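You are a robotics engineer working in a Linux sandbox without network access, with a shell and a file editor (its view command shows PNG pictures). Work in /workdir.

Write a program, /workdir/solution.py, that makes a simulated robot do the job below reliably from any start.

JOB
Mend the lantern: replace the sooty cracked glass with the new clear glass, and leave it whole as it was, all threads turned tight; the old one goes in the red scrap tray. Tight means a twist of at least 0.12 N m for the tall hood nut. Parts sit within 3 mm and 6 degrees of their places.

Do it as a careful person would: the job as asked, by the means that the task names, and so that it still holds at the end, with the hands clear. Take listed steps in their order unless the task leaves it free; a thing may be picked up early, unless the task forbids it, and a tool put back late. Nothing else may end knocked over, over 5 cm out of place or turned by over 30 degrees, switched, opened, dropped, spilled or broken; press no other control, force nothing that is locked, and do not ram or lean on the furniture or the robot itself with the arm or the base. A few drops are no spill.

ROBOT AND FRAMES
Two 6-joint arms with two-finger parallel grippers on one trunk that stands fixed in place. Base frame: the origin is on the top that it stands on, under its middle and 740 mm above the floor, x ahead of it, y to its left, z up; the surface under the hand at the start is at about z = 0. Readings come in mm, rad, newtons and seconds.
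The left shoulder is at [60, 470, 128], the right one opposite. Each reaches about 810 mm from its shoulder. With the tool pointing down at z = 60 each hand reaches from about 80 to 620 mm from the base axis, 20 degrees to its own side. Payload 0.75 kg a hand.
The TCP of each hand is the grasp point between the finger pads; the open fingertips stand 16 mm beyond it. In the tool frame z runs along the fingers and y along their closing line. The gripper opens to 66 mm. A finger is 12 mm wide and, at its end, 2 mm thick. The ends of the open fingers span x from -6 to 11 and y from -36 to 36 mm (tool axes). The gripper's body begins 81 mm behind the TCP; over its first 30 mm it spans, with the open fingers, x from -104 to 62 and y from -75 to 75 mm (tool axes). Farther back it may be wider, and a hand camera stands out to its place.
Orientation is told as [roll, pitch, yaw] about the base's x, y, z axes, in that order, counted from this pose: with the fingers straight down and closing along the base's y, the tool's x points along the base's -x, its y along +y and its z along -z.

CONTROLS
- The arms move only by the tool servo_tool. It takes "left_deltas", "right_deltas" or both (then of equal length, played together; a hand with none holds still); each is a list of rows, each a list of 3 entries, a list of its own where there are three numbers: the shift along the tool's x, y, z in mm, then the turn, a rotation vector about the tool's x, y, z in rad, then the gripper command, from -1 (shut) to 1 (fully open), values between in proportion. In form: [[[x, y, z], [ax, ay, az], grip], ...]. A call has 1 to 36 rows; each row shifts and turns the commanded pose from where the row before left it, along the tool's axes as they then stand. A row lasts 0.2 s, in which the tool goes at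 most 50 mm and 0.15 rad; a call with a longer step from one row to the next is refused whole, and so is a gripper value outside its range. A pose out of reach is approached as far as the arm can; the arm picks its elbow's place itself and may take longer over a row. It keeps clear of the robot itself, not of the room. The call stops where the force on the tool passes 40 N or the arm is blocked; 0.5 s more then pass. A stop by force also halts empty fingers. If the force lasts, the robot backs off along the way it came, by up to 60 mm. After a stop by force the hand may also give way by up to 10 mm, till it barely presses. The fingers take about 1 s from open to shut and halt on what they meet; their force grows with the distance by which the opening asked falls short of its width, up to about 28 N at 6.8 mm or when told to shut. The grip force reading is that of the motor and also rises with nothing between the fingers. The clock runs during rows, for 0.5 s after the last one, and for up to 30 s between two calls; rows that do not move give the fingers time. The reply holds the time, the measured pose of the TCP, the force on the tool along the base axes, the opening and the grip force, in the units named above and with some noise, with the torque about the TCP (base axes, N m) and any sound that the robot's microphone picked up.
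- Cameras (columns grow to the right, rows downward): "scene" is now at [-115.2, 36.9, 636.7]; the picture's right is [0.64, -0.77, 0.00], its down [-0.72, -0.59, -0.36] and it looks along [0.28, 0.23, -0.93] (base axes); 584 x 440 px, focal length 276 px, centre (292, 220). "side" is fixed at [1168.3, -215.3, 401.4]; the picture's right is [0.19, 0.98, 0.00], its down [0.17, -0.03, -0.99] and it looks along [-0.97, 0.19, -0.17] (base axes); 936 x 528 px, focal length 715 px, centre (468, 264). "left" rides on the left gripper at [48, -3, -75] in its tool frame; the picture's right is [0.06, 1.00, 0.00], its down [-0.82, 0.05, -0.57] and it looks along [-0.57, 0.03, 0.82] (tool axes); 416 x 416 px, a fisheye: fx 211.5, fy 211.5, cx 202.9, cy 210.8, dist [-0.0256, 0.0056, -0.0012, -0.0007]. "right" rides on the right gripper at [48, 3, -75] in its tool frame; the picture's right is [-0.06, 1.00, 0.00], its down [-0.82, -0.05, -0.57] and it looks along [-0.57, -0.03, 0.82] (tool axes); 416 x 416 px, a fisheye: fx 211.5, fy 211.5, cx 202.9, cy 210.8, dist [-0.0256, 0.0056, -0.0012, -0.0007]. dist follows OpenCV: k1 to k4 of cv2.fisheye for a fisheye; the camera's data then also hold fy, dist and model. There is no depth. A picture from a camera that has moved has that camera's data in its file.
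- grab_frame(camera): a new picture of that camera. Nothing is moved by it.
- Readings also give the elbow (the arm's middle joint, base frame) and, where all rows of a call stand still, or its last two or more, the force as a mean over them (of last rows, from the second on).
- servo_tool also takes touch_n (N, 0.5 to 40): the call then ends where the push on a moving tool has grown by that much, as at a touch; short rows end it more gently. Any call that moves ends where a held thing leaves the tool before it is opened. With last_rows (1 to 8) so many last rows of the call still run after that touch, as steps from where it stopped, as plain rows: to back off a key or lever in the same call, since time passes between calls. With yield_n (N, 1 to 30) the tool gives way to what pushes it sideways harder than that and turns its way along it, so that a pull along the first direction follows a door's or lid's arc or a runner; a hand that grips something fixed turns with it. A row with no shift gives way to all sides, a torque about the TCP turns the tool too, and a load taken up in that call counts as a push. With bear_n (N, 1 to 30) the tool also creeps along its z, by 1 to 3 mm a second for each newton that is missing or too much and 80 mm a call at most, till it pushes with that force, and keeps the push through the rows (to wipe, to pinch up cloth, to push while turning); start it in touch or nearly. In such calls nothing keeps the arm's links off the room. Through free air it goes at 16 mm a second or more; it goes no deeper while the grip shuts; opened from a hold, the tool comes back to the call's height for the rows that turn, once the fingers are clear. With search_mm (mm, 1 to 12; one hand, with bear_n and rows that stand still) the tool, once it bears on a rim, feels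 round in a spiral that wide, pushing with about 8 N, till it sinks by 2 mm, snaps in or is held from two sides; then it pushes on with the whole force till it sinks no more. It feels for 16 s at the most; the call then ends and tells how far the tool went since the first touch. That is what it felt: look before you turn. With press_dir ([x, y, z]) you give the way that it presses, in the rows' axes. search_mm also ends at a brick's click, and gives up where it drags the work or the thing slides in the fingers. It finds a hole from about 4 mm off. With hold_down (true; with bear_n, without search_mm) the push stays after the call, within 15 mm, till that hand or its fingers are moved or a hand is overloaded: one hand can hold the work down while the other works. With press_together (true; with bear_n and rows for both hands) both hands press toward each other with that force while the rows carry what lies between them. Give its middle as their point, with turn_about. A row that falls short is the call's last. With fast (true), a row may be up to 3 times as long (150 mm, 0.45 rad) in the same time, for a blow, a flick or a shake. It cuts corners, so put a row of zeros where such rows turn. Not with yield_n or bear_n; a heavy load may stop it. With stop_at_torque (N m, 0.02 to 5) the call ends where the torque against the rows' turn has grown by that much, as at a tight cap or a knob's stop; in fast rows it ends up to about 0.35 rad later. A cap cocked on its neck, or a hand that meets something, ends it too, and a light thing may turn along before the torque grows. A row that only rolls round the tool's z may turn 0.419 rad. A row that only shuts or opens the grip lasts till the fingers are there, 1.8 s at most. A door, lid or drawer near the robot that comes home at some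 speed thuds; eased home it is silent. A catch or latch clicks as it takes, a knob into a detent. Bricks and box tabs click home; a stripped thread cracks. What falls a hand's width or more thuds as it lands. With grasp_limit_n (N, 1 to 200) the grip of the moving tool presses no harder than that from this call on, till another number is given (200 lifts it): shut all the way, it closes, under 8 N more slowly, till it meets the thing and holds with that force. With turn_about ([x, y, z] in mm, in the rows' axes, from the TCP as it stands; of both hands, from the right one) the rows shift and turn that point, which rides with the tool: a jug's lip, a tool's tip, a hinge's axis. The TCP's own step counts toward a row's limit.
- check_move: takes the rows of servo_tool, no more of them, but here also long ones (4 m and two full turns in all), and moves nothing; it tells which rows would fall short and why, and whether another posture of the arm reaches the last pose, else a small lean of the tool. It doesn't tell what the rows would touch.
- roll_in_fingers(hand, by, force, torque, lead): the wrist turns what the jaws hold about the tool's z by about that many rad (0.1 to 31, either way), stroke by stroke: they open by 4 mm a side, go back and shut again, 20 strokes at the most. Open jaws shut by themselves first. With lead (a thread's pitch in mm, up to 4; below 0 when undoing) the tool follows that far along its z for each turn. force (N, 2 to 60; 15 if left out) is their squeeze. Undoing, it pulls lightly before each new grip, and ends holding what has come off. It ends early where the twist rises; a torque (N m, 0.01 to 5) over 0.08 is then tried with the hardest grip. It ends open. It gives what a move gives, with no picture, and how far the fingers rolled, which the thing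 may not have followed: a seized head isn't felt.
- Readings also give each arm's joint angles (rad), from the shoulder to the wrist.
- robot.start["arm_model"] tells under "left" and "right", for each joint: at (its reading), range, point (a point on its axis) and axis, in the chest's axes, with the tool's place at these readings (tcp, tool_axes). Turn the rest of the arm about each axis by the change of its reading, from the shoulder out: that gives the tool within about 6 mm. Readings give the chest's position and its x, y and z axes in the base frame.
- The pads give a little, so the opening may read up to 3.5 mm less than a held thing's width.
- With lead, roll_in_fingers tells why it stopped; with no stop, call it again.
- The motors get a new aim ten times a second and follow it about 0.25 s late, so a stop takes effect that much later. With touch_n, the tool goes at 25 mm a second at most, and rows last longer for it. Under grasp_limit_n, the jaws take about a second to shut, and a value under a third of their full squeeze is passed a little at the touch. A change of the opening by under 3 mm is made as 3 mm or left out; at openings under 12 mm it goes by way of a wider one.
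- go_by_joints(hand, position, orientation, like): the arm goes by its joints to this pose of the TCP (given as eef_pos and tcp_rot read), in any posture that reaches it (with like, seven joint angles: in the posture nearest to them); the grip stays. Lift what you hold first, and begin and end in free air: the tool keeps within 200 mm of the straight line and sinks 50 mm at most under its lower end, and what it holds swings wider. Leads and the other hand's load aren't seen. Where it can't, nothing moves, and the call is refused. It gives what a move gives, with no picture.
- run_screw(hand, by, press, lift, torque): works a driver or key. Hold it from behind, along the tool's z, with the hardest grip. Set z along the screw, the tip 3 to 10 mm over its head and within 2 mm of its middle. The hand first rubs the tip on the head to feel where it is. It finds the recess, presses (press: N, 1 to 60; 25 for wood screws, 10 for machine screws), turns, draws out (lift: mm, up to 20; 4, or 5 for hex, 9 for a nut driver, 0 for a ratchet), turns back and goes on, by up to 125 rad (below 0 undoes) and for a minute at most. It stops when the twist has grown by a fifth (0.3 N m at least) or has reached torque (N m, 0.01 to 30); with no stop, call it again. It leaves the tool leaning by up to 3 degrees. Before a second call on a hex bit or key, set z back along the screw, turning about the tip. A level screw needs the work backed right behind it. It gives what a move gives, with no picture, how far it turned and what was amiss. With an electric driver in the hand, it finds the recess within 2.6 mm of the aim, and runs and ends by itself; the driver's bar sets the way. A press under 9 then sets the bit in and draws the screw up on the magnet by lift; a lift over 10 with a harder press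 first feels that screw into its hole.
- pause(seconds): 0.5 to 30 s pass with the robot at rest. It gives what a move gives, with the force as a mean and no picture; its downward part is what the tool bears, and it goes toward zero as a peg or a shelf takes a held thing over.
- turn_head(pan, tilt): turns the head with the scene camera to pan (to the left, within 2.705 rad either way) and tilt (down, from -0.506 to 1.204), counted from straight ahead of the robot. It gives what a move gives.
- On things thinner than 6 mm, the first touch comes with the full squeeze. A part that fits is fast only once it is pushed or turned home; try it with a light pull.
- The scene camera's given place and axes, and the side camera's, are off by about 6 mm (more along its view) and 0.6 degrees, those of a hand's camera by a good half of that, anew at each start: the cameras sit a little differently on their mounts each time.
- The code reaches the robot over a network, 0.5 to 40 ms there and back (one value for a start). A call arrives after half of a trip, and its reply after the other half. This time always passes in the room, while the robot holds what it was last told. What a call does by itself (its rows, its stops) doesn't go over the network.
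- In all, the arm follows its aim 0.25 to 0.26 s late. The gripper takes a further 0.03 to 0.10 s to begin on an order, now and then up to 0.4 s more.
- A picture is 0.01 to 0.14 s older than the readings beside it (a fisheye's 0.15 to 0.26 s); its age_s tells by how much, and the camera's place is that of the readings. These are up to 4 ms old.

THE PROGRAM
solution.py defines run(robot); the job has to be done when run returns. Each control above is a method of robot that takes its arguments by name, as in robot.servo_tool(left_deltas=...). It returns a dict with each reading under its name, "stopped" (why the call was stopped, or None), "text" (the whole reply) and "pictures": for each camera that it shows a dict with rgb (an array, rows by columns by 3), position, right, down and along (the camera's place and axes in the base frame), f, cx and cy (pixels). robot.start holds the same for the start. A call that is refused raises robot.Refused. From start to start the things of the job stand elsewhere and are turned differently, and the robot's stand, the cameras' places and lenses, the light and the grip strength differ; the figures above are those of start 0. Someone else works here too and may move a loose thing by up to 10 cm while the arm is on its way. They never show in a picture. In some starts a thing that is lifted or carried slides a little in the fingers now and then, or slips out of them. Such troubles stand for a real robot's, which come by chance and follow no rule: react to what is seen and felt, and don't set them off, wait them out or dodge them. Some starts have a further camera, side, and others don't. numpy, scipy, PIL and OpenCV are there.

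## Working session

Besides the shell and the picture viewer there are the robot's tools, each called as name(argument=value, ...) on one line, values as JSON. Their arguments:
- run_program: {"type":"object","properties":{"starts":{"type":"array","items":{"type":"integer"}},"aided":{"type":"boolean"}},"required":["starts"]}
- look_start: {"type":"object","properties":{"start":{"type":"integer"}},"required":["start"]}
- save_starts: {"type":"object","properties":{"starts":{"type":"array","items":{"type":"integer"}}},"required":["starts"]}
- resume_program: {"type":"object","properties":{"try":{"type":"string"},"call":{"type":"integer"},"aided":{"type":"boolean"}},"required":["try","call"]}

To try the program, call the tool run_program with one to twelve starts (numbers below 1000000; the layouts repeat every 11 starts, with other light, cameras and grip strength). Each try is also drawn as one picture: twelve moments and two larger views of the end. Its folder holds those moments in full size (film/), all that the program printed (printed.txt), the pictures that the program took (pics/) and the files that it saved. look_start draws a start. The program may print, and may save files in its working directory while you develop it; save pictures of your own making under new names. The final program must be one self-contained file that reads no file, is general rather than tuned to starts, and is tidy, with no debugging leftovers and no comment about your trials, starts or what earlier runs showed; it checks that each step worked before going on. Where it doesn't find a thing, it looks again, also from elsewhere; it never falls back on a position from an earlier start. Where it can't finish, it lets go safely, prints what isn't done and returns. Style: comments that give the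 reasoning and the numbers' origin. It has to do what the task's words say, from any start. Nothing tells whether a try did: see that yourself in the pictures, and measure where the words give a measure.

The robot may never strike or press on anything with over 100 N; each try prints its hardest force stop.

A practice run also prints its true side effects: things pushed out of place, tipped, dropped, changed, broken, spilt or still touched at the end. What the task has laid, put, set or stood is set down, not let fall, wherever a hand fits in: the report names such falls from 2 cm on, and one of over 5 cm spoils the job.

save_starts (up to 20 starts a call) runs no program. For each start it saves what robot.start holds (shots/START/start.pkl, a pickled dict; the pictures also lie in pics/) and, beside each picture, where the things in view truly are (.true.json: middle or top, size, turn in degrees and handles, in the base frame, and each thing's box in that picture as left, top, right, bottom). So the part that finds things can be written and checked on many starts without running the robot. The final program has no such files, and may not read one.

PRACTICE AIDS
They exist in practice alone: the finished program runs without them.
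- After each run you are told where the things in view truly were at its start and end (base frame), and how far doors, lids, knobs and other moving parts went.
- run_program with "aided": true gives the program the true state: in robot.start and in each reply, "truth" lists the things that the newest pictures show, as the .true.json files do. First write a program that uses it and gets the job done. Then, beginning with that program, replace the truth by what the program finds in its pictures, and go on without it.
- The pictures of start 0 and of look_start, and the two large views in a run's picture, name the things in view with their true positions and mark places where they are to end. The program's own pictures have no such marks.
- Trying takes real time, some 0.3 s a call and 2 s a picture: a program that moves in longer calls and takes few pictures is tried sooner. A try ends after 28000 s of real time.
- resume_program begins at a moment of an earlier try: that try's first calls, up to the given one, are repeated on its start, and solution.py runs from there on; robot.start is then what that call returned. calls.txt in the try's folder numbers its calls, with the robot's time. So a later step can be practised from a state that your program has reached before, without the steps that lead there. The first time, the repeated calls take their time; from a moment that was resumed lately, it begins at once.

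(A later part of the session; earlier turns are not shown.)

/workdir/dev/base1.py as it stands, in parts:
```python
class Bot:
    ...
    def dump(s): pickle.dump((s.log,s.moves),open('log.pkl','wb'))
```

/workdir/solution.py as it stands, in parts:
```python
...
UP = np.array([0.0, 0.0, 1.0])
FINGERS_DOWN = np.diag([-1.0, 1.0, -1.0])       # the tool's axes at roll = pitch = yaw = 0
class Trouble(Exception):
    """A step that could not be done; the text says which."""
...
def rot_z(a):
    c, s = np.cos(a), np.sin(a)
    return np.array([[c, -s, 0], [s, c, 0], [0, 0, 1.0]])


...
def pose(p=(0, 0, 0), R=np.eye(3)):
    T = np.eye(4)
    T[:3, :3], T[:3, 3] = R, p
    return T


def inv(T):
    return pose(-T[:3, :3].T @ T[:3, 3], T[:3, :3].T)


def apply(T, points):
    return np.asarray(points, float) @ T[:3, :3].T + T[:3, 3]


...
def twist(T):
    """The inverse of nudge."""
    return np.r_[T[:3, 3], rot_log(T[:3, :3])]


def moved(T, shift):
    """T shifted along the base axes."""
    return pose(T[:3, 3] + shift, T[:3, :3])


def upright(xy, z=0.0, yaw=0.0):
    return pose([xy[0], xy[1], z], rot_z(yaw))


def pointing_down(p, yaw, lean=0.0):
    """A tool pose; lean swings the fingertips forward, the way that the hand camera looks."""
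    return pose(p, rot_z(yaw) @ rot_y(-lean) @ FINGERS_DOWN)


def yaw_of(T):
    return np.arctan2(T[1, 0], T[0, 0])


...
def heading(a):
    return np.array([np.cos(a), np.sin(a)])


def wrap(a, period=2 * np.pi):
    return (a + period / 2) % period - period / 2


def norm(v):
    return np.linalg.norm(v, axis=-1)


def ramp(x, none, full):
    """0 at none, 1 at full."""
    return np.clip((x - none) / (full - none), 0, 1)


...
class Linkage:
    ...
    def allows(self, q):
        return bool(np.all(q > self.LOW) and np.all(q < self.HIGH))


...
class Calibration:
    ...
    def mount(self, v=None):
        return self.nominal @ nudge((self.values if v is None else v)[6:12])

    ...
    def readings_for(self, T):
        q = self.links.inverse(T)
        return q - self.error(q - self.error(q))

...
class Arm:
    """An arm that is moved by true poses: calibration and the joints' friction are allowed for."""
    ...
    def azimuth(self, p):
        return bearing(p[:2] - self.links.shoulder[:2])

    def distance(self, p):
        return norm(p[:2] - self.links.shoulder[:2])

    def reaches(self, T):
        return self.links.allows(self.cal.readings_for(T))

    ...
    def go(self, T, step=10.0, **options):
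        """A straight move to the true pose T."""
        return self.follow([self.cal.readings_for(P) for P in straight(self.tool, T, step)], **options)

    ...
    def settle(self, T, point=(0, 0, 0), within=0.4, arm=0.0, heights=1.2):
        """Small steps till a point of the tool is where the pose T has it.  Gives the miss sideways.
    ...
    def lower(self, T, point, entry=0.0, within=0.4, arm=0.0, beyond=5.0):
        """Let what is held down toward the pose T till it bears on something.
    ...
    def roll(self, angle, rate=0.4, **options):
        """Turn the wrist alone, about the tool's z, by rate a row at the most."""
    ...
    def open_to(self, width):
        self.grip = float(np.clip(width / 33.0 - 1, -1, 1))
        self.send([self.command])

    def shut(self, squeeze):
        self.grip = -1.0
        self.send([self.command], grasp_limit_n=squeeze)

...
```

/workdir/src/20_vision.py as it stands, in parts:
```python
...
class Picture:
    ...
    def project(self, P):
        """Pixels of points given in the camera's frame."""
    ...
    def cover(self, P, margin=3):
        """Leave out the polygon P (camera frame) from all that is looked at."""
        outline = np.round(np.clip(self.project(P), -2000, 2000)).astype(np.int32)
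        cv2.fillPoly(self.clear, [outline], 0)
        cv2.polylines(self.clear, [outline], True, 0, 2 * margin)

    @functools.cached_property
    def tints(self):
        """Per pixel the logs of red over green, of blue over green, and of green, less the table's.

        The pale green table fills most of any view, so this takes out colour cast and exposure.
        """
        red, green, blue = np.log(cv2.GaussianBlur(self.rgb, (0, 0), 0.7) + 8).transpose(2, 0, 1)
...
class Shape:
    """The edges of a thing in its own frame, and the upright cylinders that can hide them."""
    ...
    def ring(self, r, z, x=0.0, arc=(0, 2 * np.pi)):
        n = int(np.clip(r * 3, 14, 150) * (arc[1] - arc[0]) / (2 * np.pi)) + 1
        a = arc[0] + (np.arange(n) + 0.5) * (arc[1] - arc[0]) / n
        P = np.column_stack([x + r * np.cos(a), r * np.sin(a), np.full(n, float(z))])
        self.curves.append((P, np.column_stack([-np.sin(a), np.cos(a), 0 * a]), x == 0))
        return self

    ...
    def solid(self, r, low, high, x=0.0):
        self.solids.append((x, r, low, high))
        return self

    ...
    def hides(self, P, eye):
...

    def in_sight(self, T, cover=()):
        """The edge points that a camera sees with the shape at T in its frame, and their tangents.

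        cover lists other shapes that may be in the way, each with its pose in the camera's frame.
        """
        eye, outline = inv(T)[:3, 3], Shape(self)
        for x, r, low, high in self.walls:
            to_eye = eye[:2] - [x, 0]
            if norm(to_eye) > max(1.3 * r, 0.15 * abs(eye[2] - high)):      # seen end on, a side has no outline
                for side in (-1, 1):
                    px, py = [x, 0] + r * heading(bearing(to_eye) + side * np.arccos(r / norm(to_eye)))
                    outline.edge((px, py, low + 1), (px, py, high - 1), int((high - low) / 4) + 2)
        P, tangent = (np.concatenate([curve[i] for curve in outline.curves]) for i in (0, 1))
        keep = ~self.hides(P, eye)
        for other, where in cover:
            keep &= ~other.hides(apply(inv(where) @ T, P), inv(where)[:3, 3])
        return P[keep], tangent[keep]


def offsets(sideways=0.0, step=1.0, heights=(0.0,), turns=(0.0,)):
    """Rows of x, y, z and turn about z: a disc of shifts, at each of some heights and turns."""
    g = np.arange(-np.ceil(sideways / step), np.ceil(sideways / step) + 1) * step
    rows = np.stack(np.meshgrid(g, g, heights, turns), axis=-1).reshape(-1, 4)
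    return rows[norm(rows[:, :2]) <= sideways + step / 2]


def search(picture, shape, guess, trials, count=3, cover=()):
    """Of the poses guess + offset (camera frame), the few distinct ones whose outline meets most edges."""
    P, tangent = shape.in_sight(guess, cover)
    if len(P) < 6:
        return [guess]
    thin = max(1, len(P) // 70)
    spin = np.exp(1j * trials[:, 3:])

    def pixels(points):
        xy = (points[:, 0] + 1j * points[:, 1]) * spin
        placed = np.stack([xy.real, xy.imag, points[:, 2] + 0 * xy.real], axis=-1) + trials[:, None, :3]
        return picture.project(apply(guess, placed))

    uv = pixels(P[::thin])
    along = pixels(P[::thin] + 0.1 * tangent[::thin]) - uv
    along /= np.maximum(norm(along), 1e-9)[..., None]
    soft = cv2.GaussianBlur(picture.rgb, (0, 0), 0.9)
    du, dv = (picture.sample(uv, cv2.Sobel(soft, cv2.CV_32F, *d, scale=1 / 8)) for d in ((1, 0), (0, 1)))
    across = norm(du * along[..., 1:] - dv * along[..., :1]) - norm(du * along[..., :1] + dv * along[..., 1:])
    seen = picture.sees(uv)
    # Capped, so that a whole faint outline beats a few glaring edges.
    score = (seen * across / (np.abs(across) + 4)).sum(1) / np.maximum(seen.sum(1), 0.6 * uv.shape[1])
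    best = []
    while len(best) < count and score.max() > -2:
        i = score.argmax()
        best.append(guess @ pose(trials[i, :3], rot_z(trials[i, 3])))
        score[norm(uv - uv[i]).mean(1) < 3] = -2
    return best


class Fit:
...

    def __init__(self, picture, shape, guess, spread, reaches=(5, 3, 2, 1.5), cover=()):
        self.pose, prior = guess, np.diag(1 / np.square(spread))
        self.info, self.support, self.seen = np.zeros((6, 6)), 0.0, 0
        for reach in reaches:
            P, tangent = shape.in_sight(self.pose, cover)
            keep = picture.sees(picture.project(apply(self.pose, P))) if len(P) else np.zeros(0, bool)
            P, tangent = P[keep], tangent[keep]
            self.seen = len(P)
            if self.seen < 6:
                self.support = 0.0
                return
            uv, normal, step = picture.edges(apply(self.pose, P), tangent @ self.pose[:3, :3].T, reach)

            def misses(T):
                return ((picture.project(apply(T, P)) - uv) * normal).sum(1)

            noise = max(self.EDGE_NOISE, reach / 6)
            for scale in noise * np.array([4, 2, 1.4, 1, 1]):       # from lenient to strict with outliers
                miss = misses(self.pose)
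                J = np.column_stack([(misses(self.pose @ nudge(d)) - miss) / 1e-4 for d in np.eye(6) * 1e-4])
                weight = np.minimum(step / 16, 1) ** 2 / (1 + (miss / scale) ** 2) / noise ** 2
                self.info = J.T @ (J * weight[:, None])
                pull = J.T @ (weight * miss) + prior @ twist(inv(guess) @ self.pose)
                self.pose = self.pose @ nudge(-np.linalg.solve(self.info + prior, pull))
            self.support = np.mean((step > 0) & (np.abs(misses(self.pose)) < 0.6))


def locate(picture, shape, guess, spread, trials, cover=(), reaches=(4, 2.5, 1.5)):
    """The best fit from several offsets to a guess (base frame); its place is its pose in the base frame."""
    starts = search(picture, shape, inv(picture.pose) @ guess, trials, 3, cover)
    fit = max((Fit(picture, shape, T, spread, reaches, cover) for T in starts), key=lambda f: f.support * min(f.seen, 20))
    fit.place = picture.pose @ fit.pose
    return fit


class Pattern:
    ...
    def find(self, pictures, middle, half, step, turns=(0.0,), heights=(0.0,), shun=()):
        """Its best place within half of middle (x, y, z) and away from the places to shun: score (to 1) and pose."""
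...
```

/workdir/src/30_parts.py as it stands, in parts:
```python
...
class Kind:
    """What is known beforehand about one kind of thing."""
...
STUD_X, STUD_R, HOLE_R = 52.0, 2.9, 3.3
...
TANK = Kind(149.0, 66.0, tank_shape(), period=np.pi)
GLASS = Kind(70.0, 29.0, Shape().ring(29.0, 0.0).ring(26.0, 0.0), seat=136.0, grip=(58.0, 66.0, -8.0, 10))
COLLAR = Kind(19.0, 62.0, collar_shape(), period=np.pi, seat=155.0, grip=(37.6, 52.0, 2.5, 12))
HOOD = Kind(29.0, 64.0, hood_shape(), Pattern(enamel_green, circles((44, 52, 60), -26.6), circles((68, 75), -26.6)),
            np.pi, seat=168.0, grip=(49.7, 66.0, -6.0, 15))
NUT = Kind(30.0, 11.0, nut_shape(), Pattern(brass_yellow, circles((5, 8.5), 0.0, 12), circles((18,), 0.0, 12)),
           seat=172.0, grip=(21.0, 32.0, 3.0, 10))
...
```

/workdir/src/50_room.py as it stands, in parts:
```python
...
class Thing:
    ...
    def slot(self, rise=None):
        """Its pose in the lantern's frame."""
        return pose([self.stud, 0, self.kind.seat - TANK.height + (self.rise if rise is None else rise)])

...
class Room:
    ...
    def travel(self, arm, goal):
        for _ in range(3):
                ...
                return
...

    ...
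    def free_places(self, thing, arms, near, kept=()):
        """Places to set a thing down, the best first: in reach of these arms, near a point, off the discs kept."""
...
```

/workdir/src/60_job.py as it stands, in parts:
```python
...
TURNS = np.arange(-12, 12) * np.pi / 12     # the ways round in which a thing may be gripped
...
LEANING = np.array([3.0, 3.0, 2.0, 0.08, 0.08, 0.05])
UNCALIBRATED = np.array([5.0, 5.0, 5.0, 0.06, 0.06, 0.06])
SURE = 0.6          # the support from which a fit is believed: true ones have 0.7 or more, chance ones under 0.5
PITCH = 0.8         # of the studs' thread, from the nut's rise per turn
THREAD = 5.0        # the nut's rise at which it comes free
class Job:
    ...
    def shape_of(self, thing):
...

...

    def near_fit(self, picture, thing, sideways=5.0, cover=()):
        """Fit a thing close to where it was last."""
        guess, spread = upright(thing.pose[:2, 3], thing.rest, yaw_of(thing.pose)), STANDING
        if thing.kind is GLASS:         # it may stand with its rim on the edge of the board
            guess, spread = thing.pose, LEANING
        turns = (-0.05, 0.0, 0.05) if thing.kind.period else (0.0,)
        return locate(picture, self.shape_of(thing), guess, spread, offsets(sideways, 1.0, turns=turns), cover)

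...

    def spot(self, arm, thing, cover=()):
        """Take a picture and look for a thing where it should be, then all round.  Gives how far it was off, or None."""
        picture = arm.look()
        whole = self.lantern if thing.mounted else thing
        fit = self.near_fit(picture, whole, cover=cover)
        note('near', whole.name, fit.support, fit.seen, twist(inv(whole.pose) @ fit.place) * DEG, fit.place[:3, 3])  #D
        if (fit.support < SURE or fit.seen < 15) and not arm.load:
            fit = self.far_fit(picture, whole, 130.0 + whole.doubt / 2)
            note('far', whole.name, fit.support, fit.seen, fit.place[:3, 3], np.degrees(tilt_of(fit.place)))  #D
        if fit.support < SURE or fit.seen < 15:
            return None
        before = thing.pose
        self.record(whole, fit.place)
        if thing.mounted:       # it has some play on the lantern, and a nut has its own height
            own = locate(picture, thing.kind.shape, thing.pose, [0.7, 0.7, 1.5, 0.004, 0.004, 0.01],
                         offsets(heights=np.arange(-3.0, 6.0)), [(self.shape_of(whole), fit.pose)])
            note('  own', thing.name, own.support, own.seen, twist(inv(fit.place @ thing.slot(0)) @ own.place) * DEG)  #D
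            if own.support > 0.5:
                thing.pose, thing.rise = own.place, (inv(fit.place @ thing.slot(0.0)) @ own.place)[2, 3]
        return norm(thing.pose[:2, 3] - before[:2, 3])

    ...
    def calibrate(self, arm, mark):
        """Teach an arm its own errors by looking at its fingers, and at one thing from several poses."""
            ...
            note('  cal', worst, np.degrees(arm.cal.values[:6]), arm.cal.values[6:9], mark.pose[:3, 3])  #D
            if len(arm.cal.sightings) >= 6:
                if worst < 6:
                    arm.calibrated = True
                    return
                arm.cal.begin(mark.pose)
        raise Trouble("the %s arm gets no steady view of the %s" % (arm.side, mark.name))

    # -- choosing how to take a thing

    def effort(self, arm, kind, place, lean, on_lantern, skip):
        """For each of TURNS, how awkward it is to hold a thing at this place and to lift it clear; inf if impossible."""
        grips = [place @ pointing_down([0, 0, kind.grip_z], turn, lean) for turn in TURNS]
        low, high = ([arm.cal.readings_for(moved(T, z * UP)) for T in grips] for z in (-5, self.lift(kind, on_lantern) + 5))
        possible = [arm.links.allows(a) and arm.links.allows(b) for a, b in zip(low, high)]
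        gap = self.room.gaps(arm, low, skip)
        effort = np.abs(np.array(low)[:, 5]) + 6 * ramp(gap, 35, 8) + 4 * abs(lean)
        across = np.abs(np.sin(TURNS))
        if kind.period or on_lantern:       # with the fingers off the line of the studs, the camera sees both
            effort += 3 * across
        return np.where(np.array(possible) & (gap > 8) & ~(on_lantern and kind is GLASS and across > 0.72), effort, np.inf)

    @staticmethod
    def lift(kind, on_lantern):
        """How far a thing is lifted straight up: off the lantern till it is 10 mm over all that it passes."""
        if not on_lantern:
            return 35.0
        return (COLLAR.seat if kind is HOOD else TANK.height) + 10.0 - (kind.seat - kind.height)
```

```bash
cd /workdir && python3 - <<'EOF'
s=open('/workdir/src/20_vision.py').read()
s=s.replace('''    def in_sight(self, T, cover=()):
        """The edge points that a camera sees with the shape at T in its frame, and their tangents.

        cover lists other shapes that may be in the way, each with its pose in the camera's frame.
        """
''','''    def in_sight(self, T):
        """The edge points that a camera sees with the shape at T in its frame, and their tangents."""
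''')
s=s.replace('''        for other, where in cover:
            keep &= ~other.hides(apply(inv(where) @ T, P), inv(where)[:3, 3])
''','')
s=s.replace("count=3, cover=()","count=3").replace("in_sight(guess, cover)","in_sight(guess)").replace("2, 1.5), cover=()):","2, 1.5)):").replace("in_sight(self.pose, cover)","in_sight(self.pose)")
s=s.replace("trials, cover=(), reaches","trials, reaches").replace("trials, 3, cover)","trials)").replace("spread, reaches, cover)","spread, reaches)")
s=s.replace('''        cv2.polylines(self.clear, [outline], True, 0, 2 * margin)
''','''        cv2.polylines(self.clear, [outline], True, 0, 2 * margin)

    def cover_shape(self, shape, T):
        """Leave out all that a shape hides when it is at T (camera frame)."""
        for x, r, low, high in shape.solids:
            rims = apply(T, [(*(r * heading(a) + [x, 0]), z) for z in (low, high) for a in np.arange(0, 6.28, 0.13)])
            self.cover(rims[cv2.convexHull(self.project(rims).astype(np.float32), returnPoints=False)[:, 0]], 2)
''')
open('/workdir/src/20_vision.py','w').write(s)

s=open('/workdir/src/30_parts.py').read()
s=s.replace("GLASS = Kind(70.0, 29.0, Shape().ring(29.0, 0.0).ring(26.0, 0.0), seat","GLASS = Kind(70.0, 29.0, Shape().ring(29.0, 0.0).ring(26.0, 0.0).solid(29.0, -70.0, 0.0), seat")
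open('/workdir/src/30_parts.py','w').write(s)

s=open('/workdir/src/60_job.py').read()
s=s.replace("def near_fit(self, picture, thing, sideways=5.0, cover=()):","def near_fit(self, picture, thing):").replace("offsets(sideways, 1.0, turns=turns), cover)","offsets(5.0, 1.0, turns=turns))")
s=s.replace("def spot(self, arm, thing, cover=()):","def spot(self, arm, thing):").replace("picture = arm.look()\n        whole","picture = self.look(arm)\n        whole").replace(", cover=cover)",")")
s=s.replace("(fit.support < SURE or fit.seen < 15) and not arm.load:","fit.support < SURE or fit.seen < 15:")
s=s.replace("offsets(heights=np.arange(-3.0, 6.0)), [(self.shape_of(whole), fit.pose)])","offsets(heights=np.arange(-3.0, 7.0)))")
s=s.replace('''    def near_fit(''','''    def look(self, arm):
        """A picture of the hand camera.  What the hand holds is measured in it, and then left out of it."""
        picture = arm.look()
        if arm.load:
            shape, guess = arm.load.kind.shape, arm.tool @ arm.grasp
            fit = locate(picture, shape, guess, IN_HAND, offsets(2.0, 1.0))
            if fit.support < SURE:      # it has slid in the fingers
                fit = locate(picture, shape, guess, UNCALIBRATED, offsets(10.0, 1.0, np.arange(-12.0, 5.0, 2.0)),
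                             (7, 5, 3, 2, 1.5))
            note('  held', arm.load.name, fit.support, fit.seen, twist(inv(guess) @ fit.place) * DEG, arm.width)  #D
            if fit.support > 0.5:
                arm.grasp = inv(arm.tool) @ fit.place
            picture.cover_shape(shape, inv(picture.pose) @ arm.tool @ arm.grasp)
        return picture

    def near_fit(''')
s=s.replace("UNCALIBRATED = np","IN_HAND = np.array([1.5, 1.5, 1.5, 0.015, 0.015, 0.015])\nUNCALIBRATED = np")
a=s.index("    # -- choosing how to take a thing")
s=s[:a]+'''    # -- choosing how to take a thing

    def place_at(self, thing, goal):
        """A thing's pose at a goal, which is the lantern, the tray or a point of the table."""
        if goal is self.lantern:
            return goal.pose @ thing.slot(0.0)
        if goal is self.tray:
            return upright(goal.pose[:2, 3], TRAY_FLOOR + thing.kind.height)
        return upright(goal, thing.kind.height)

    @staticmethod
    def lift(kind, on_lantern):
        """How far a thing is lifted straight up: over the tray's rim, or 10 mm over what it passes on the lantern."""
        if not on_lantern:
            return 35.0
        return (COLLAR.seat if kind is HOOD else TANK.height) + 10.0 - (kind.seat - kind.height)

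    def efforts(self, arm, thing, place, on_lantern, lean):
        """For each of TURNS, how awkward it is to hold a thing at this place and to lift it clear; inf if impossible."""
        kind = thing.kind
        grips = [place @ pointing_down([0, 0, kind.grip_z], turn, lean) for turn in TURNS]
        low, high = ([arm.cal.readings_for(moved(T, z * UP)) for T in grips] for z in (-5, self.lift(kind, on_lantern) + 5))
        possible = np.array([arm.links.allows(a) and arm.links.allows(b) for a, b in zip(low, high)])
        gap = self.room.gaps(arm, low, [thing] + (self.assembly() if on_lantern else [self.tray, self.board] * (kind is GLASS)))
        # On the lantern the fingers close across the line of the studs: the camera then sees both, and beside
        # the glass the fingers have room for 45 degrees either way.
        across = np.abs(np.sin(TURNS)) * (on_lantern and kind is not NUT)
        effort = np.abs(np.array(low)[:, 5]) + 6 * ramp(gap, 35, 8) + 4 * lean + 3 * across
        return np.where(possible & (gap > 8) & (across < (0.72 if kind is GLASS else 2)), effort, np.inf)

    def best_grip(self, arm, thing, goal, source=None):
        """The least effort to take a thing to a goal, and the turn and lean of the grip for it."""
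        options, keyed = [], goal is self.lantern and thing.kind.period
        start = (thing.pose, thing.mounted) if source is None else (self.place_at(thing, source), False)
        for lean in (0.0, 0.2, 0.4) if thing.kind is GLASS else (0.0,):     # leaning out adds 40 and 80 mm of reach
            leaving = self.efforts(arm, thing, self.place_at(thing, goal), goal is self.lantern, lean)
            total = self.efforts(arm, thing, *start, lean) + (leaving if keyed else leaving.min())
            options.append((total.min(), TURNS[total.argmin()], lean))
        return min(options)

    def assembly(self):
        return [self.lantern] + [part for part in self.parts if part.mounted]

    def other(self, arm):
        return self.arms[arm is self.arms[0]]

    def handover(self, thing, goal, giver):
        """A place where one arm can leave a thing for the other, or None."""
        options = [(self.best_grip(giver, thing, p)[0] + self.best_grip(self.other(giver), thing, goal, p)[0] + 0.1 * i, i, p)
                   for i, p in zip(range(14), self.room.free_places(thing, self.arms, self.lantern.pose[:3, 3]))]
        return min(options)[2] if options and min(options)[0] < np.inf else None

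    def parking(self, arm, thing):
        """A place on the table for a part.  Room is kept for handing over, and for the larger parts to come."""
        middle, kept = self.lantern.pose[:3, 3], []
        if self.other(arm).distance(middle) > 500 and thing.kind is not GLASS:
            kept += [(*p, 60.0) for _, p in zip(range(1), self.room.free_places(self.old, self.arms, middle + [150, 0, 0]))]
        for part in (self.hood, self.collar):
            if part.mounted and part.kind.radius > thing.kind.radius:
                kept += [(*p, 70.0) for _, p in zip(range(1), self.room.free_places(part, [arm], middle, kept))]
        for spared in (kept, []):
            for _, p in zip(range(30), self.room.free_places(thing, [arm], middle, spared)):
                if self.efforts(arm, thing, self.place_at(thing, p), False, 0.0).min() < 1.0:
                    return p
        raise Trouble("there is no room for the %s" % thing.name)

    # -- taking and leaving

    def take(self, arm, thing, goal):
        """Grip a thing that has just been seen, and lift it clear.  Gives whether the hand has it."""
        kind = thing.kind
        if not kind.period and not thing.mounted:       # a round thing's turn counts from the arm's own direction
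            thing.pose = thing.pose @ pose(R=rot_z(arm.azimuth(thing.pose[:3, 3]) - yaw_of(thing.pose)))
        effort, turn, lean = self.best_grip(arm, thing, goal)
        note('grip', thing.name, effort, turn, lean)  #D
        if effort == np.inf:
            return False
        grip = pointing_down([0, 0, kind.grip_z], turn, lean)
        if not self.reach_round(arm, thing, lambda: thing.pose @ grip):
            return False
        arm.shut(kind.squeeze)
        status(arm, 'shut')  #D
        if abs(arm.width - kind.width) > 4:
            self.withdraw(arm, kind)
            return False
        arm.turn, arm.lean_out = turn, lean
        self.carry_off(arm, thing)
        return True

    def reach_round(self, arm, thing, grip):
        """Bring the open fingers down round a thing, to the tool pose grip(), with a last look from just above."""
        kind = thing.kind
        hover = 28.0 - kind.grip_z + 13 * (thing.mounted and kind is GLASS)     # fingertips 12 mm over it, or over the studs
        arm.open_to(kind.opening)
        self.room.travel(arm, moved(grip(), hover * UP))
        off = self.spot(arm, thing)
        if off is None or off > 8:
            return False
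        arm.settle(moved(grip(), hover * UP), within=1.0, heights=4.0)
        if arm.go(grip(), 6.0, touch_n=20):
            self.withdraw(arm, kind)
            return False
        arm.settle(grip(), (0, 0, 8), 0.6)
        return True

    def withdraw(self, arm, kind):
        """Open, and go up till the fingertips are over what they held."""
        arm.load = None
        arm.open_to(kind.opening)
        arm.go(moved(arm.tool, (30.0 - kind.grip_z) * UP), 6.0)

    def carry_off(self, arm, thing):
        arm.load, arm.grasp = thing, inv(arm.tool) @ thing.pose
        height = self.lift(thing.kind, thing.mounted) - thing.rise * thing.mounted
        thing.pose, thing.mounted = None, False
        arm.go(moved(arm.tool, height * UP), 4.0)
        self.look(arm)

    def leave(self, arm, goal, turn=None):
        """Set what the hand holds down at a goal and let go.  Gives whether it went down all the way."""
        thing, kind, guided = arm.load, arm.load.kind, goal is self.lantern
        if guided and kind.period:
            turn = arm.turn
        elif turn is None:
            turn = TURNS[self.efforts(arm, thing, self.place_at(thing, goal), guided, arm.lean_out).argmin()]

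        def place():
            return self.place_at(thing, goal) @ pose(R=rot_z(turn - arm.turn))

        def tool(height):
            return moved(place() @ inv(arm.grasp), height * UP)

        top, entry = self.lift(kind, guided), ENTRY[kind] if guided else 0.0
        for _ in range(5):
            if isinstance(goal, Thing):
                if not self.sight_past(arm, goal, lambda: tool(top + 3)):
                    continue
            self.room.travel(arm, tool(top))
            if not guided:
                self.look(arm)
            if top > entry + 16:
                arm.settle(tool(top), within=1.0, heights=4.0)
                arm.go(tool(entry + 12), 6.0, touch_n=20)
                if guided:
                    self.spot(arm, goal)
            bottom = apply(arm.grasp, (0, 0, -kind.height))
            height = arm.lower(tool(0.0), bottom, entry, 0.3 if guided else 2.0, STUD_X * bool(guided and kind.period))
            status(arm, 'lowered %s' % height)  #D
            if height is not None and height < (THREAD + 1.2 if guided and kind is NUT else 2.0):
                thing.pose, thing.mounted, thing.rise = arm.tool @ arm.grasp, guided, height * guided
                thing.rest = self.place_at(thing, goal)[2, 3]
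                return True
            arm.go(moved(arm.tool, (top - (height or 0.0)) * UP), 4.0)
        return False

    def sight_past(self, arm, goal, over):
        """Look at a goal past what the hand holds, from beside the tool pose over().  Gives whether it is still there."""
        shift = np.array(ASIDE[arm.load.kind] if goal is self.lantern else (0, 70, 0))
        views = [moved(over(), over()[:3, :3] @ (shift * [1, s, 1]) * [1, 1, 0]) for s in (1, -1)]
        views = [T for T in views if arm.reaches(T)] or [over()]
        gaps = self.room.gaps(arm, [arm.cal.readings_for(T) for T in views], self.assembly())
        self.room.travel(arm, views[np.argmax(np.minimum(gaps, 50) - [0.01 * arm.distance(T[:3, 3]) for T in views])])
        off = self.spot(arm, goal)
        if off is None:
            self.find(arm, goal)
        return off is not None and off < 8

    def bring(self, thing, goal=None):
        """Take a thing to the lantern, to the tray, or (with no goal) to a free place on the table."""
        for _ in range(8):
            arm, stop = self.main, goal
            if goal is None:
                stop = self.parking(arm, thing)
            else:
                arm, stop = self.choose_arm(thing, goal)
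            note('bring', thing.name, arm.side, getattr(stop, 'name', stop))  #D
            if not arm.calibrated:
                self.calibrate(arm, self.tray if thing is self.old else self.board)
            if stop is self.tray:
                self.find(arm, stop)
            self.find(arm, thing)
            if not self.take(arm, thing, stop):
                continue
            if not self.leave(arm, stop):
                stop = self.parking(arm, thing)
                if not self.leave(arm, stop):
                    break
            self.withdraw(arm, thing.kind)
            if self.spot(arm, thing) is None:
                self.find(arm, thing)
            note('left', thing.name, thing.pose[:3, 3], thing.rise, truth(thing))  #D
            if goal is None or stop is goal and self.arrived(thing, goal):
                return
        raise Trouble("the %s does not get to its place" % thing.name)

    def choose_arm(self, thing, goal):
        """The arm for a thing's next move, and where it takes it: to the goal, or to where the other arm takes over."""
        efforts = [self.best_grip(arm, thing, goal)[0] + 2 * (not arm.calibrated) for arm in self.arms]
        if min(efforts) < np.inf:
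            return self.arms[int(np.argmin(efforts))], goal
        giver = min(self.arms, key=lambda arm: arm.distance(thing.pose[:3, 3]))
        stop = self.handover(thing, goal, giver)
        if stop is None:
            raise Trouble("no way is found to get the %s to the %s" % (thing.name, goal.name))
        return giver, stop

    def arrived(self, thing, goal):
        off = apply(inv(self.place_at(thing, goal)), thing.pose[:3, 3])
        return norm(off) < 2.5 if goal is self.lantern else norm(off[:2]) < 24

    # -- the nuts

    def sweep(self, arm, nut):
        """The least and the greatest yaw between which the hand can turn freely over a nut."""
        p = self.place_at(nut, self.lantern)[:3, 3] + NUT.grip_z * UP
        yaws = arm.azimuth(p) + np.linspace(-2.7, 2.7, 37)      # the wrist's range, less its reading's error
        free = self.room.gaps(arm, [arm.cal.readings_for(pointing_down(p, yaw)) for yaw in yaws], self.assembly() + [nut]) > 15
        runs = [[yaw for yaw, _ in run] for clear, run in itertools.groupby(zip(yaws, free), key=lambda pair: pair[1]) if clear]
        longest = max(runs, key=len, default=[])
        if len(longest) < 6:
            raise Trouble("there is no room to turn the " + nut.name)
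        return longest[0], longest[-1]

    def grip_nut(self, arm, nut, end, squeeze):
        """Shut the fingers squarely on a nut on its stud, at one end of the sweep.  Gives the sweep's angle."""
        for _ in range(5):
            yaws = self.sweep(arm, nut)

            def grip():
                return pointing_down(nut.pose[:3, 3] + NUT.grip_z * UP, yaws[end])

            if norm(arm.tool[:3, 3] - grip()[:3, 3]) < 5:       # still round it from the last stroke
                arm.open_to(NUT.opening)
                arm.roll(arm.links.sign * (arm.cal.readings_for(grip())[5] - arm.q[5]))
            else:
                self.find(arm, nut)
                yaws = self.sweep(arm, nut)
                if not self.reach_round(arm, nut, grip):
                    continue
            # A few newtons sideways shift the whole lantern, so every stroke starts from a new look.
            off = self.spot(arm, nut)
            if off is not None and off < 4:
                miss = arm.settle(grip(), (0, 0, 8), 0.45)
                arm.shut(squeeze)
                note('gripped', nut.name, 'miss', miss, 'rise', nut.rise, 'w', arm.width, truth(nut), truth(self.lantern))  #D
                if abs(arm.width - NUT.width) < 4:
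                    return yaws[1] - yaws[0]
            self.withdraw(arm, NUT)
        raise Trouble("the %s cannot be gripped" % nut.name)

    def unscrew(self, arm, nut):
        """Turn a nut off its stud, and lift it."""
        angle = self.grip_nut(arm, nut, 0, 15)
        for i in range(4):  #D
            arm.roll(-0.05)  #D
            status(arm, 'break')  #D
            angle -= 0.05  #D
        self.spot(arm, nut)  #D
        for _ in range(60):
            arm.roll(-angle)
            status(arm, 'stroke')  #D
            nut.rise += PITCH * angle / (2 * np.pi)
            if nut.rise > THREAD:
                arm.go(moved(arm.tool, 5 * UP), 2.0)
                self.spot(arm, nut)
                if nut.rise > THREAD + 2.5:
                    arm.turn, arm.lean_out = wrap(yaw_of(arm.tool @ pose(R=FINGERS_DOWN)) - yaw_of(nut.pose)), 0.0
                    return self.carry_off(arm, nut)
                arm.go(moved(arm.tool, -5 * UP), 2.0)
            angle = self.grip_nut(arm, nut, 0, NUT.squeeze)
        raise Trouble("the %s does not come off" % nut.name)

    def set_on(self, arm, nut):
        for _ in range(4):
            self.find(arm, nut)
            if self.take(arm, nut, self.lantern):
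                low, high = self.sweep(arm, nut)
                if self.leave(arm, self.lantern, high - yaw_of(self.lantern.pose)):
                    return high - low
                raise Trouble("the %s does not go on" % nut.name)

    # -- the whole

    def steps(self):
        yield "find the things", self.survey
        yield "look the lantern over", lambda: self.calibrate(self.main, self.lantern)
        for nut in self.nuts:
            yield "take off the " + nut.name, functools.partial(self.take_off, nut)
        for part in (self.hood, self.collar):
            yield "take off the " + part.name, functools.partial(self.bring, part)
        yield "put the old glass in the tray", functools.partial(self.bring, self.old, self.tray)
        for part in (self.new, self.collar, self.hood):
            yield "put on the " + part.name, functools.partial(self.bring, part, self.lantern)

    def take_off(self, nut):
        self.unscrew(self.main, nut)
        if not self.leave(self.main, self.parking(self.main, nut)):
            raise Trouble("the %s cannot be set down" % nut.name)
        self.withdraw(self.main, NUT)
        self.spot(self.main, nut)
        note('left', nut.name, nut.pose[:3, 3], truth(nut))  #D
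'''
s=s.replace("PITCH = 0.8 ",'''TRAY_FLOOR = 4.0
# How far over its seat a part meets what guides it: the seat ring's top for the glass, else the studs' tops.
ENTRY = {GLASS: 5.0, COLLAR: 13.0, HOOD: 10.0, NUT: 7.0}
# How far the hand steps aside (tool axes) for the camera to see the studs past a part that it holds.
ASIDE = {GLASS: (0, 0, 0), COLLAR: (0, 40, 0), HOOD: (0, 90, 0), NUT: (-18, 0, 0)}
PITCH = 0.8 ''')
open('/workdir/src/60_job.py','w').write(s)
EOF
cat > dev/harness.py <<'EOF'
# development only: logs what the program sees and does
import pickle, time, traceback, re, os
LOG=open('log.txt','w',buffering=1)
DEG=np.array([1,1,1,57.3,57.3,57.3])
NOW={'t':0,'call':0,'pic':0,'truth':{},'job':None}
def note(*a):
    with np.printoptions(precision=1,suppress=True,linewidth=200):
        print('[%d %.0fs p%d]'%(NOW['call'],NOW['t'],NOW['pic']),*[('%.2f'%x if isinstance(x,float) else x) for x in a],file=LOG)
class Spy:
    def __init__(s,r): s._r=r; s.start=r.start; s.Refused=r.Refused
    def __getattr__(s,n):
        f=getattr(s._r,n)
        def g(**k):
            L=f(**k)
            if 'time_s' in L: NOW['t']=L['time_s']; NOW['call']+=1
            if L.get('truth') and n=='grab_frame': NOW['truth']=L['truth']
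            if L.get('stopped'): note('STOP',n,{a:b for a,b in k.items() if 'deltas' not in a},L['stopped'][:150])
            extra=[l[:200] for l in L['text'].split('\n') if not l.startswith(('time_s','left_','right_','chest','head pan','taken','left joints','right joints','stopped','pictures','paused','waited'))]
            if extra and n not in('check_move','grab_frame','pause'): note('TEXT',n,extra)
            return L
        return g
NAMES={'lantern':'tank','tray':'red scrap','board':'board','old glass':'sooty','new glass':'new clear','collar':'collar','hood':'green hood'}
def truth(th):
    name=NAMES.get(th.name,'nut')
    return ' '.join('T(%d,%d,%d y%d t%d)'%(*t['centre'][:2],t['foot_top_z'][1],t['yaw'],t.get('tilt',0)) for t in (NOW['truth'] or []) if name in t['name'] and 'centre' in t)
_look=Arm.look
def look(self,*a,**k):
    p=_look(self,*a,**k); NOW['pic']+=1;j=NOW['job']
    pickle.dump(dict(n=NOW['pic'],side=self.side,rgb=p.rgb.astype(np.uint8),clear=np.packbits(p.clear>0.5),pose=p.pose,mount=self.cal.mount(),q=self.q,width=self.width,truth=NOW['truth'],
        load=self.load and self.load.name,grasp=self.grasp,things={t.name:(t.pose,t.mounted,t.rise,t.rest) for t in j.room.things},t=NOW['t']),open('pic%03d.pkl'%NOW['pic'],'wb'))
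    return p
Arm.look=look
def status(a,tag=''):
    T=a.tool; s=a.side
    note(tag,'p',T[:3,3],'tilt',np.degrees(T[:2,2]),'roll %.2f'%a.q[5],'F',a.force,'tw %.3f'%a.twisting,'w',a.width,a.reply[s+'_gripper_force'])
def save_state(j,i):
    arms=[{k:v for k,v in a.__dict__.items() if k not in('robot','links','cal','reply','load')}|{'load':a.load and a.load.name,'cal':{k:v for k,v in a.cal.__dict__.items() if k!='links'}} for a in j.arms]
    things=[{k:v for k,v in t.__dict__.items() if k!='kind'} for t in j.room.things]
    pickle.dump(dict(arms=arms,things=things,fixed=j.room.fixed,bare=j.room.bare,main=j.main and j.main.side,call=NOW['call']),open('state%02d.pkl'%i,'wb'))
def load_state(j,path):
    d=pickle.load(open(path,'rb'))
    for t,x in zip(j.room.things,d['things']): t.__dict__.update(x)
    for a,x in zip(j.arms,d['arms']):
        a.cal.__dict__.update(x.pop('cal'));a.__dict__.update(x);a.load=a.load and [t for t in j.room.things if t.name==a.load][0]
        if a.side==d['main']: j.main=a
    j.room.fixed,j.room.bare=d['fixed'],d['bare'];NOW['call']=d['call']
def drive(robot,resume=None,last=99):
    """resume=(run dir, step)"""
    j=NOW['job']=Job(Spy(robot));t0=time.time()
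    if resume: load_state(j,'/workdir/runs/%s/state%02d.pkl'%resume)
    try:
        for i,(name,step) in enumerate(j.steps()):
            if resume and i<resume[1]: continue
            save_state(j,i);note('STEP',i,name,'real %.0f cpu %.0f'%(time.time()-t0,time.process_time()))
            if i>last: break
            step()
        else: save_state(j,i+1);note('STEP',i+1,'END')
    except Exception as e:
        note(traceback.format_exc());print('failed',name,repr(e))
    return j
EOF
cat > dev/build.sh <<'EOF'
#!/bin/bash
# usage: build.sh [experiment.py]   (without: the final file, with the development lines taken out)
cd /workdir
if [ -n "$1" ]; then cat src/*.py dev/harness.py "$1" > solution.py; else cat src/*.py | grep -v '#D$' > solution.py; fi
python3 -m py_compile solution.py
EOF
echo 'def run(robot): drive(robot)' > dev/all.py; dev/build.sh dev/all.py; sed -i 's/^exec(.*/exec("".join(l for f in sorted(glob.glob("\/workdir\/src\/*.py")) for l in open(f) if not l.rstrip().endswith("#D")))/' dev/lib.py; head -4 dev/lib.py
```

```text
import sys,glob,pickle,numpy as np,cv2
sys.path.insert(0,'/workdir/dev')
exec("".join(l for f in sorted(glob.glob("/workdir/src/*.py")) for l in open(f) if not l.rstrip().endswith("#D")))
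from mont import mont,plot
```

run_program(starts=[3,1], aided=true)

```text
start 3: the program ran to its end; ended at 465 s after 363 calls; force stops 0; side effects: none; picture: runs/013_start3/film.png
truly, at the start (base frame, mm): lantern tank middle [68.0, 150.0, 75.0], turned 117.0 degrees; new clear glass middle [-241.0, 177.0, 43.0], turned 59.0 degrees; green hood middle [66.0, 149.0, 154.0], turned 117.0 degrees; tall hood nut middle [90.0, 103.0, 157.0], turned 117.0 degrees; tall hood nut middle [42.0, 195.0, 157.0], turned 117.0 degrees; sooty cracked glass middle [66.0, 149.0, 101.0], turned 117.0 degrees; scrap top [239.0, -240.0, 4.0], turned 116.0 degrees; red scrap tray middle [239.0, -240.0, 13.0], turned 116.0 degrees
truly, at the end (base frame, mm): lantern tank middle [71.0, 150.0, 75.0], turned 117.0 degrees; new clear glass middle [-241.0, 177.0, 43.0], turned 59.0 degrees; chimney collar middle [300.0, -36.0, 10.0], turned 122.0 degrees; green hood middle [337.0, 110.0, 15.0], turned 121.0 degrees; tall hood nut middle [244.0, 290.0, 15.0], turned -21.0 degrees; tall hood nut middle [236.0, 208.0, 15.0], turned -22.0 degrees; sooty cracked glass middle [109.0, -53.0, 35.0], turned 106.0 degrees; scrap top [239.0, -240.0, 4.0], turned 116.0 degrees; red scrap tray middle [239.0, -240.0, 13.0], turned 116.0 degrees; lantern leaflet middle [-187.0, -132.0, 133.0], turned 142.0 degrees; spare glass board middle [-220.0, 176.0, 4.0], turned 135.0 degrees
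failed put the old glass in the tray Trouble('no way is found to get the old glass to the tray')

start 1: the program ran to its end; ended at 612 s after 439 calls; force stops 0; side effects: none; picture: runs/013_start1/film.png
truly, at the start (base frame, mm): lantern tank middle [166.0, 2.0, 75.0], turned 146.0 degrees; new clear glass middle [67.0, 299.0, 43.0], turned -156.0 degrees; green hood middle [165.0, 1.0, 154.0], turned 146.0 degrees; tall hood nut middle [208.0, -28.0, 157.0], turned 146.0 degrees; tall hood nut middle [122.0, 30.0, 157.0], turned 146.0 degrees; sooty cracked glass middle [165.0, 1.0, 101.0], turned 146.0 degrees; scrap top [29.0, -267.0, 4.0], turned 56.0 degrees; spare glass board middle [120.0, 285.0, 4.0], turned 107.0 degrees; red scrap tray middle [29.0, -267.0, 13.0], turned 56.0 degrees
truly, at the end (base frame, mm): lantern tank middle [165.0, 8.0, 75.0], turned 150.0 degrees; new clear glass middle [67.0, 299.0, 43.0], turned -156.0 degrees; chimney collar middle [330.0, 433.0, 10.0], turned 165.0 degrees; green hood middle [372.0, 244.0, 15.0], turned 150.0 degrees; tall hood nut middle [341.0, 95.0, 15.0], turned -38.0 degrees; tall hood nut middle [270.0, 152.0, 15.0], turned 124.0 degrees; sooty cracked glass middle [164.0, 7.0, 101.0], turned 150.0 degrees; scrap top [29.0, -267.0, 4.0], turned 56.0 degrees; red scrap tray middle [29.0, -267.0, 13.0], turned 56.0 degrees; lantern leaflet middle [-170.0, 17.0, 133.0], turned 89.0 degrees; spare glass board middle [120.0, 285.0, 4.0], turned 107.0 degrees
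failed put the old glass in the tray Trouble('the right arm gets no steady view of the tray')
```

```bash
cd /workdir && cut -c1-200 runs/013_start3/log.txt | grep -v "stroke\|near lantern\|  own.*nut" | head -150
```

```text
[0 0s p0] STEP 0 find the things real 0 cpu 1
[7 12s p0] survey lantern 0.66 [ 60. 160. 168.] 0.00
[7 12s p0] survey tray 0.78 [ 235. -225.   25.] 114.59
[7 12s p0] survey board 0.79 [-225.  185.    8.] 45.84
[7 12s p0] STEP 1 look the lantern over real 15 cpu 2
[13 19s p3] fingers 3 [0.8 1.  7.3]
[15 26s p4] sight lantern 0.92 308 [  5.6   4.4  -0.6   3.5  -0.4 120.6]
[15 26s p4]   cal 3.85 [ 1.7 -0.1  0.3 -2.3 -1.7  0.2] [0.8 0.9 7.3] [ 69.7 155.6 149. ]
[17 31s p5] sight lantern 0.89 415 [ 1.6  3.2 -3.  -0.6  0.7 -0.2]
[17 31s p5]   cal 3.92 [ 1.3  0.3 -0.2 -2.2 -2.  -3.2] [0.7 0.9 7.3] [ 69.4 151.4 149. ]
[19 36s p6] sight lantern 0.91 283 [ 0.3  0.6  0.  -0.   0.1  0. ]
[19 36s p6]   cal 3.93 [ 1.3  0.3 -0.2 -2.2 -2.  -2.9] [0.7 0.9 7.3] [ 69.8 151.4 149. ]
[21 40s p7] sight lantern 0.93 268 [-0.4 -0.1  0.3  0.2  0.3 -0. ]
[21 40s p7]   cal 3.95 [ 1.3  0.3 -0.2 -2.3 -2.1 -3. ] [0.8 1.  7.3] [ 69.9 151.  149. ]
[23 47s p8] sight lantern 0.89 261 [ 0.4  0.   0.6 -0.5 -0.1  0. ]
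[23 47s p8]   cal 3.98 [ 1.4  0.3 -0.2 -2.4 -2.1 -2.9] [0.9 1.  7.4] [ 70.2 150.9 149. ]
[25 52s p9] sight lantern 0.88 330 [ 0.1 -0.3  0.1  0.  -0.1 -0.1]
[25 52s p9]   cal 3.99 [ 1.4  0.3 -0.2 -2.4 -2.1 -2.8] [0.9 1.  7.4] [ 70.1 150.9 149. ]
[25 52s p9] STEP 2 take off the first nut real 69 cpu 5
[39 73s p12] gripped first nut miss 0.52 rise 0.58 w 21.30 T(90,103,172 y117 t0) T(42,195,172 y117 t0) T(68,150,149 y117 t0)
[40 74s p12] break p [ 93.6 104.6 173.1] tilt [0.2 0.3] roll -2.60 F [ 1.3 -8.3  2. ] tw -0.068 w 21.10 12.50
[41 75s p12] break p [ 93.6 104.7 173.2] tilt [0.2 0.2] roll -2.55 F [ 0.8 -9.6  1.3] tw -0.026 w 21.00 16.40
[42 76s p12] break p [ 93.5 104.7 173.1] tilt [0.2 0.3] roll -2.50 F [ 1.4 -7.9  0.9] tw 0.034 w 20.60 15.50
[43 77s p12] break p [ 93.4 104.8 173.2] tilt [0.2 0.2] roll -2.45 F [-0.2 -4.9 -0.3] tw -0.009 w 20.50 14.50
[50 89s p14] gripped first nut miss 0.26 rise 1.33 w 20.30 T(91,104,173 y48 t0) T(43,196,172 y118 t0) T(68,150,149 y118 t0)
[57 101s p15] gripped first nut miss 0.45 rise 2.03 w 20.50 T(92,104,173 y2 t0) T(43,195,172 y118 t0) T(69,150,149 y118 t0)
[66 114s p16] gripped first nut miss 0.54 rise 2.89 w 20.30 T(93,104,174 y-43 t0) T(43,195,172 y118 t0) T(69,150,149 y118 t0)
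[75 128s p17] gripped first nut miss 0.59 rise 3.60 w 20.60 T(93,104,175 y-88 t0) T(44,195,172 y118 t0) T(70,150,149 y118 t0)
[83 140s p18] gripped first nut miss 0.14 rise 4.23 w 20.60 T(93,103,175 y-133 t0) T(44,195,172 y118 t0) T(70,150,149 y118 t0)
[91 153s p19] gripped first nut miss 0.52 rise 4.95 w 20.50 T(93,104,176 y-179 t0) T(44,195,172 y118 t0) T(70,150,149 y118 t0)
[101 169s p21] gripped first nut miss 0.43 rise 5.81 w 20.00 T(94,102,177 y137 t0) T(47,195,172 y117 t0) T(72,150,149 y117 t0)
[106 177s p23]   held first nut 0.84 50 [ 0.1 -0.1  0.4 -0.3 -0.4 -0. ] 19.80
[108 185s p24]   held first nut 0.92 50 [-0.1  0.2 -0.4  0.5  0.4 -0. ] 19.80
[119 194s p24] lowered -0.7503751956018476 p [249.9 289.7  32.6] tilt [-0.3  0.1] roll 0.02 F [ 1.  -1.4  7.8] tw -0.018 w 19.80 9.50
[122 197s p25] near first nut 0.85 80 [ 0.6 -0.1  1.3 -0.3  0.3 -0. ] [249.3 290.   30.5]
[122 197s p25] left first nut [249.3 290.   30.5] T(244,290,30 y-21 t0) T(47,195,172 y117 t0)
[122 197s p25] STEP 3 take off the second nut real 407 cpu 9
[132 216s p28] gripped second nut miss 0.37 rise -0.34 w 21.30 T(244,290,30 y-21 t0) T(47,195,172 y117 t0) T(72,150,149 y117 t0)
[133 217s p28] break p [ 51.6 197.3 175.7] tilt [-0.2 -0.1] roll -2.62 F [ 0.  -5.5  1.8] tw -0.106 w 21.30 13.00
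[134 218s p28] break p [ 51.7 197.3 175.7] tilt [-0.3 -0.1] roll -2.57 F [-1.5 -4.6  0.8] tw -0.107 w 21.30 12.50
[135 219s p28] break p [ 51.6 197.3 175.7] tilt [-0.2 -0.1] roll -2.52 F [ 0.  -7.   1.3] tw -0.064 w 21.30 12.60
[136 220s p28] break p [ 51.6 197.3 175.7] tilt [-0.2 -0.1] roll -2.46 F [ 0.2 -7.4  0.9] tw -0.084 w 21.30 13.00
[143 232s p30] gripped second nut miss 0.37 rise 0.26 w 21.40 T(244,290,30 y-21 t0) T(47,196,173 y65 t0) T(72,150,149 y117 t0)
[150 243s p31] gripped second nut miss 0.34 rise 0.94 w 20.60 T(244,290,30 y-21 t0) T(47,195,173 y11 t0) T(71,150,149 y117 t0)
[156 254s p32] gripped second nut miss 0.45 rise 1.75 w 20.30 T(244,290,30 y-21 t0) T(46,195,174 y-49 t0) T(71,150,149 y117 t0)
[164 267s p33] gripped second nut miss 0.47 rise 2.28 w 20.60 T(244,290,30 y-21 t0) T(46,195,175 y-97 t0) T(71,150,149 y117 t0)
[169 277s p34] gripped second nut miss 0.17 rise 2.90 w 21.10 T(244,290,30 y-21 t0) T(46,195,175 y-144 t0) T(71,150,149 y117 t0)
[174 288s p35] gripped second nut miss 0.40 rise 3.83 w 21.10 T(244,290,30 y-21 t0) T(46,196,176 y169 t0) T(71,150,149 y117 t0)
[184 302s p36] gripped second nut miss 0.30 rise 4.52 w 21.40 T(244,290,30 y-21 t0) T(46,196,177 y120 t0) T(71,150,149 y117 t0)
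[189 310s p38]   held second nut 0.91 53 [-0.   0.  -0.   0.6 -0.2  0. ] 21.30
[191 319s p39]   held second nut 0.89 53 [-0.  -0.  -0.   0.1  0.   0. ] 21.30
[202 328s p39] lowered -0.5914761770611534 p [239.5 209.2  32.6] tilt [ 0.8 -0.4] roll 0.50 F [-0.6  0.8  6.4] tw -0.095 w 21.30 8.40
[205 331s p40] near second nut 0.86 81 [ 0.3 -0.3  0.7 -0.2 -0.4  0. ] [240.  208.8  30.1]
[205 331s p40] left second nut [240.  208.8  30.1] T(244,290,30 y-21 t0) T(236,208,30 y-22 t0)
[205 331s p40] STEP 4 take off the hood real 710 cpu 12
[205 331s p40] bring hood left [340. 110.]
[207 336s p41]   own hood 0.95 147 [ 0.1 -0.   0.   0.   0.1  0.1]
[207 336s p41] grip hood 0.54 0.00 0.00
[210 340s p42]   own hood 0.90 157 [ 0.1 -0.1  0.1  0.   0.1 -0. ]
[216 347s p42] shut p [ 73.8 150.9 161.5] tilt [-0.3  0.2] roll 0.45 F [-0.1 -0.9 -1.8] tw 0.021 w 49.60 12.60
[218 350s p43]   held hood 0.94 141 [0.1 0.3 0.1 0.2 0.1 0. ] 49.60
[220 356s p44]   held hood 0.94 142 [-0.1  0.2 -0.  -0.1 -0.1  0.1] 49.60
[235 368s p44] lowered -0.7655639661313209 p [339.9 109.5  21.4] tilt [0. 0.] roll -0.09 F [-0.9  1.3  5.1] tw -0.032 w 49.60 12.80
[238 372s p45] near hood 0.96 155 [ 0.2 -0.2  0.2 -0.2  0.2 -0.1] [340.  109.6  28.4]
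[238 372s p45] left hood [340.  109.6  28.4] -0.00 T(337,110,29 y121 t0)
[238 372s p45] STEP 5 take off the collar real 771 cpu 13
[238 372s p45] bring collar left [300. -40.]
[240 377s p46]   own collar 0.75 288 [ 0.  -0.1 -0.1  0.3 -0.2  0.1]
[240 377s p46] grip collar 0.59 0.00 0.00
[243 382s p47]   own collar 0.80 279 [-0.  -0.  -0.   0.1 -0.1  0. ]
[248 388s p47] shut p [ 73.3 150.1 156.8] tilt [ 0. -0.] roll 0.46 F [ 0.1  4.1 -0.8] tw -0.005 w 37.40 10.10
[250 391s p48]   held collar 0.90 228 [-0.1 -0.5  0.1  0.  -0.3 -0.1] 37.40
[252 398s p49]   held collar 0.91 228 [-0.  -0.   0.1  0.  -0.   0.1] 37.40
[269 412s p49] lowered -4.1322974080068064 p [299.8 -38.5  16.8] tilt [-0.7  0.7] roll 0.14 F [  8.6 -14.8   1.8] tw -0.030 w 37.40 9.90
[272 415s p50] near collar 0.89 268 [ 0.5  2.5  2.4 -0.  -0.6  0.9] [301.7 -36.9  17.2]
[272 415s p50] left collar [301.7 -36.9  17.2] -0.00 T(300,-36,19 y122 t0)
[272 415s p50] STEP 6 put the old glass in the tray real 834 cpu 15
[272 415s p50] bring old glass left [110. -50.]
[274 424s p51]   own old glass 0.79 167 [-0.   0.  -0.1 -0.1 -0.1 -0. ]
[274 424s p51] grip old glass 0.67 0.00 0.00
[277 428s p52]   own old glass 0.84 167 [-0.  -0.  -0.  -0.1  0.   0. ]
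[282 435s p52] shut p [ 73.9 151.4 127.2] tilt [-0. -0.] roll 0.45 F [ 0.6 -6.9  0.2] tw 0.031 w 57.80 9.40
[284 441s p53]   held old glass 0.82 117 [-0.9  0.7  0.4  0.1 -1.5  0. ] 57.80
[286 449s p54]   held old glass 0.84 117 [ 0.1  0.1 -0.1 -0.2 -0.  -0. ] 57.80
[302 461s p54] lowered -1.9135353499320757 p [110.  -51.8  59.1] tilt [-0.2  1.1] roll 0.21 F [-1.5 11.6 -1.3] tw 0.016 w 57.80 9.70
[305 465s p55] near old glass 0.85 167 [ 0.5  0.2  0.4 -0.5  1.   0. ] [110.2 -51.3  68.5]
[305 465s p55] left old glass [110.2 -51.3  68.5] -0.00 T(109,-53,70 y106 t0)
[305 465s p55] Traceback (most recent call last):
  File "solution.py", line 1598, in drive
    step()
    ~~~~^^
  File "solution.py", line 1416, in bring
    arm, stop = self.choose_arm(thing, goal)
                ~~~~~~~~~~~~~~~^^^^^^^^^^^^^
  File "solution.py", line 1445, in choose_arm
    raise Trouble("no way is found to get the %s to the %s" % (thing.name, goal.name))
<run_path>.Trouble: no way is found to get the old glass to the tray
```

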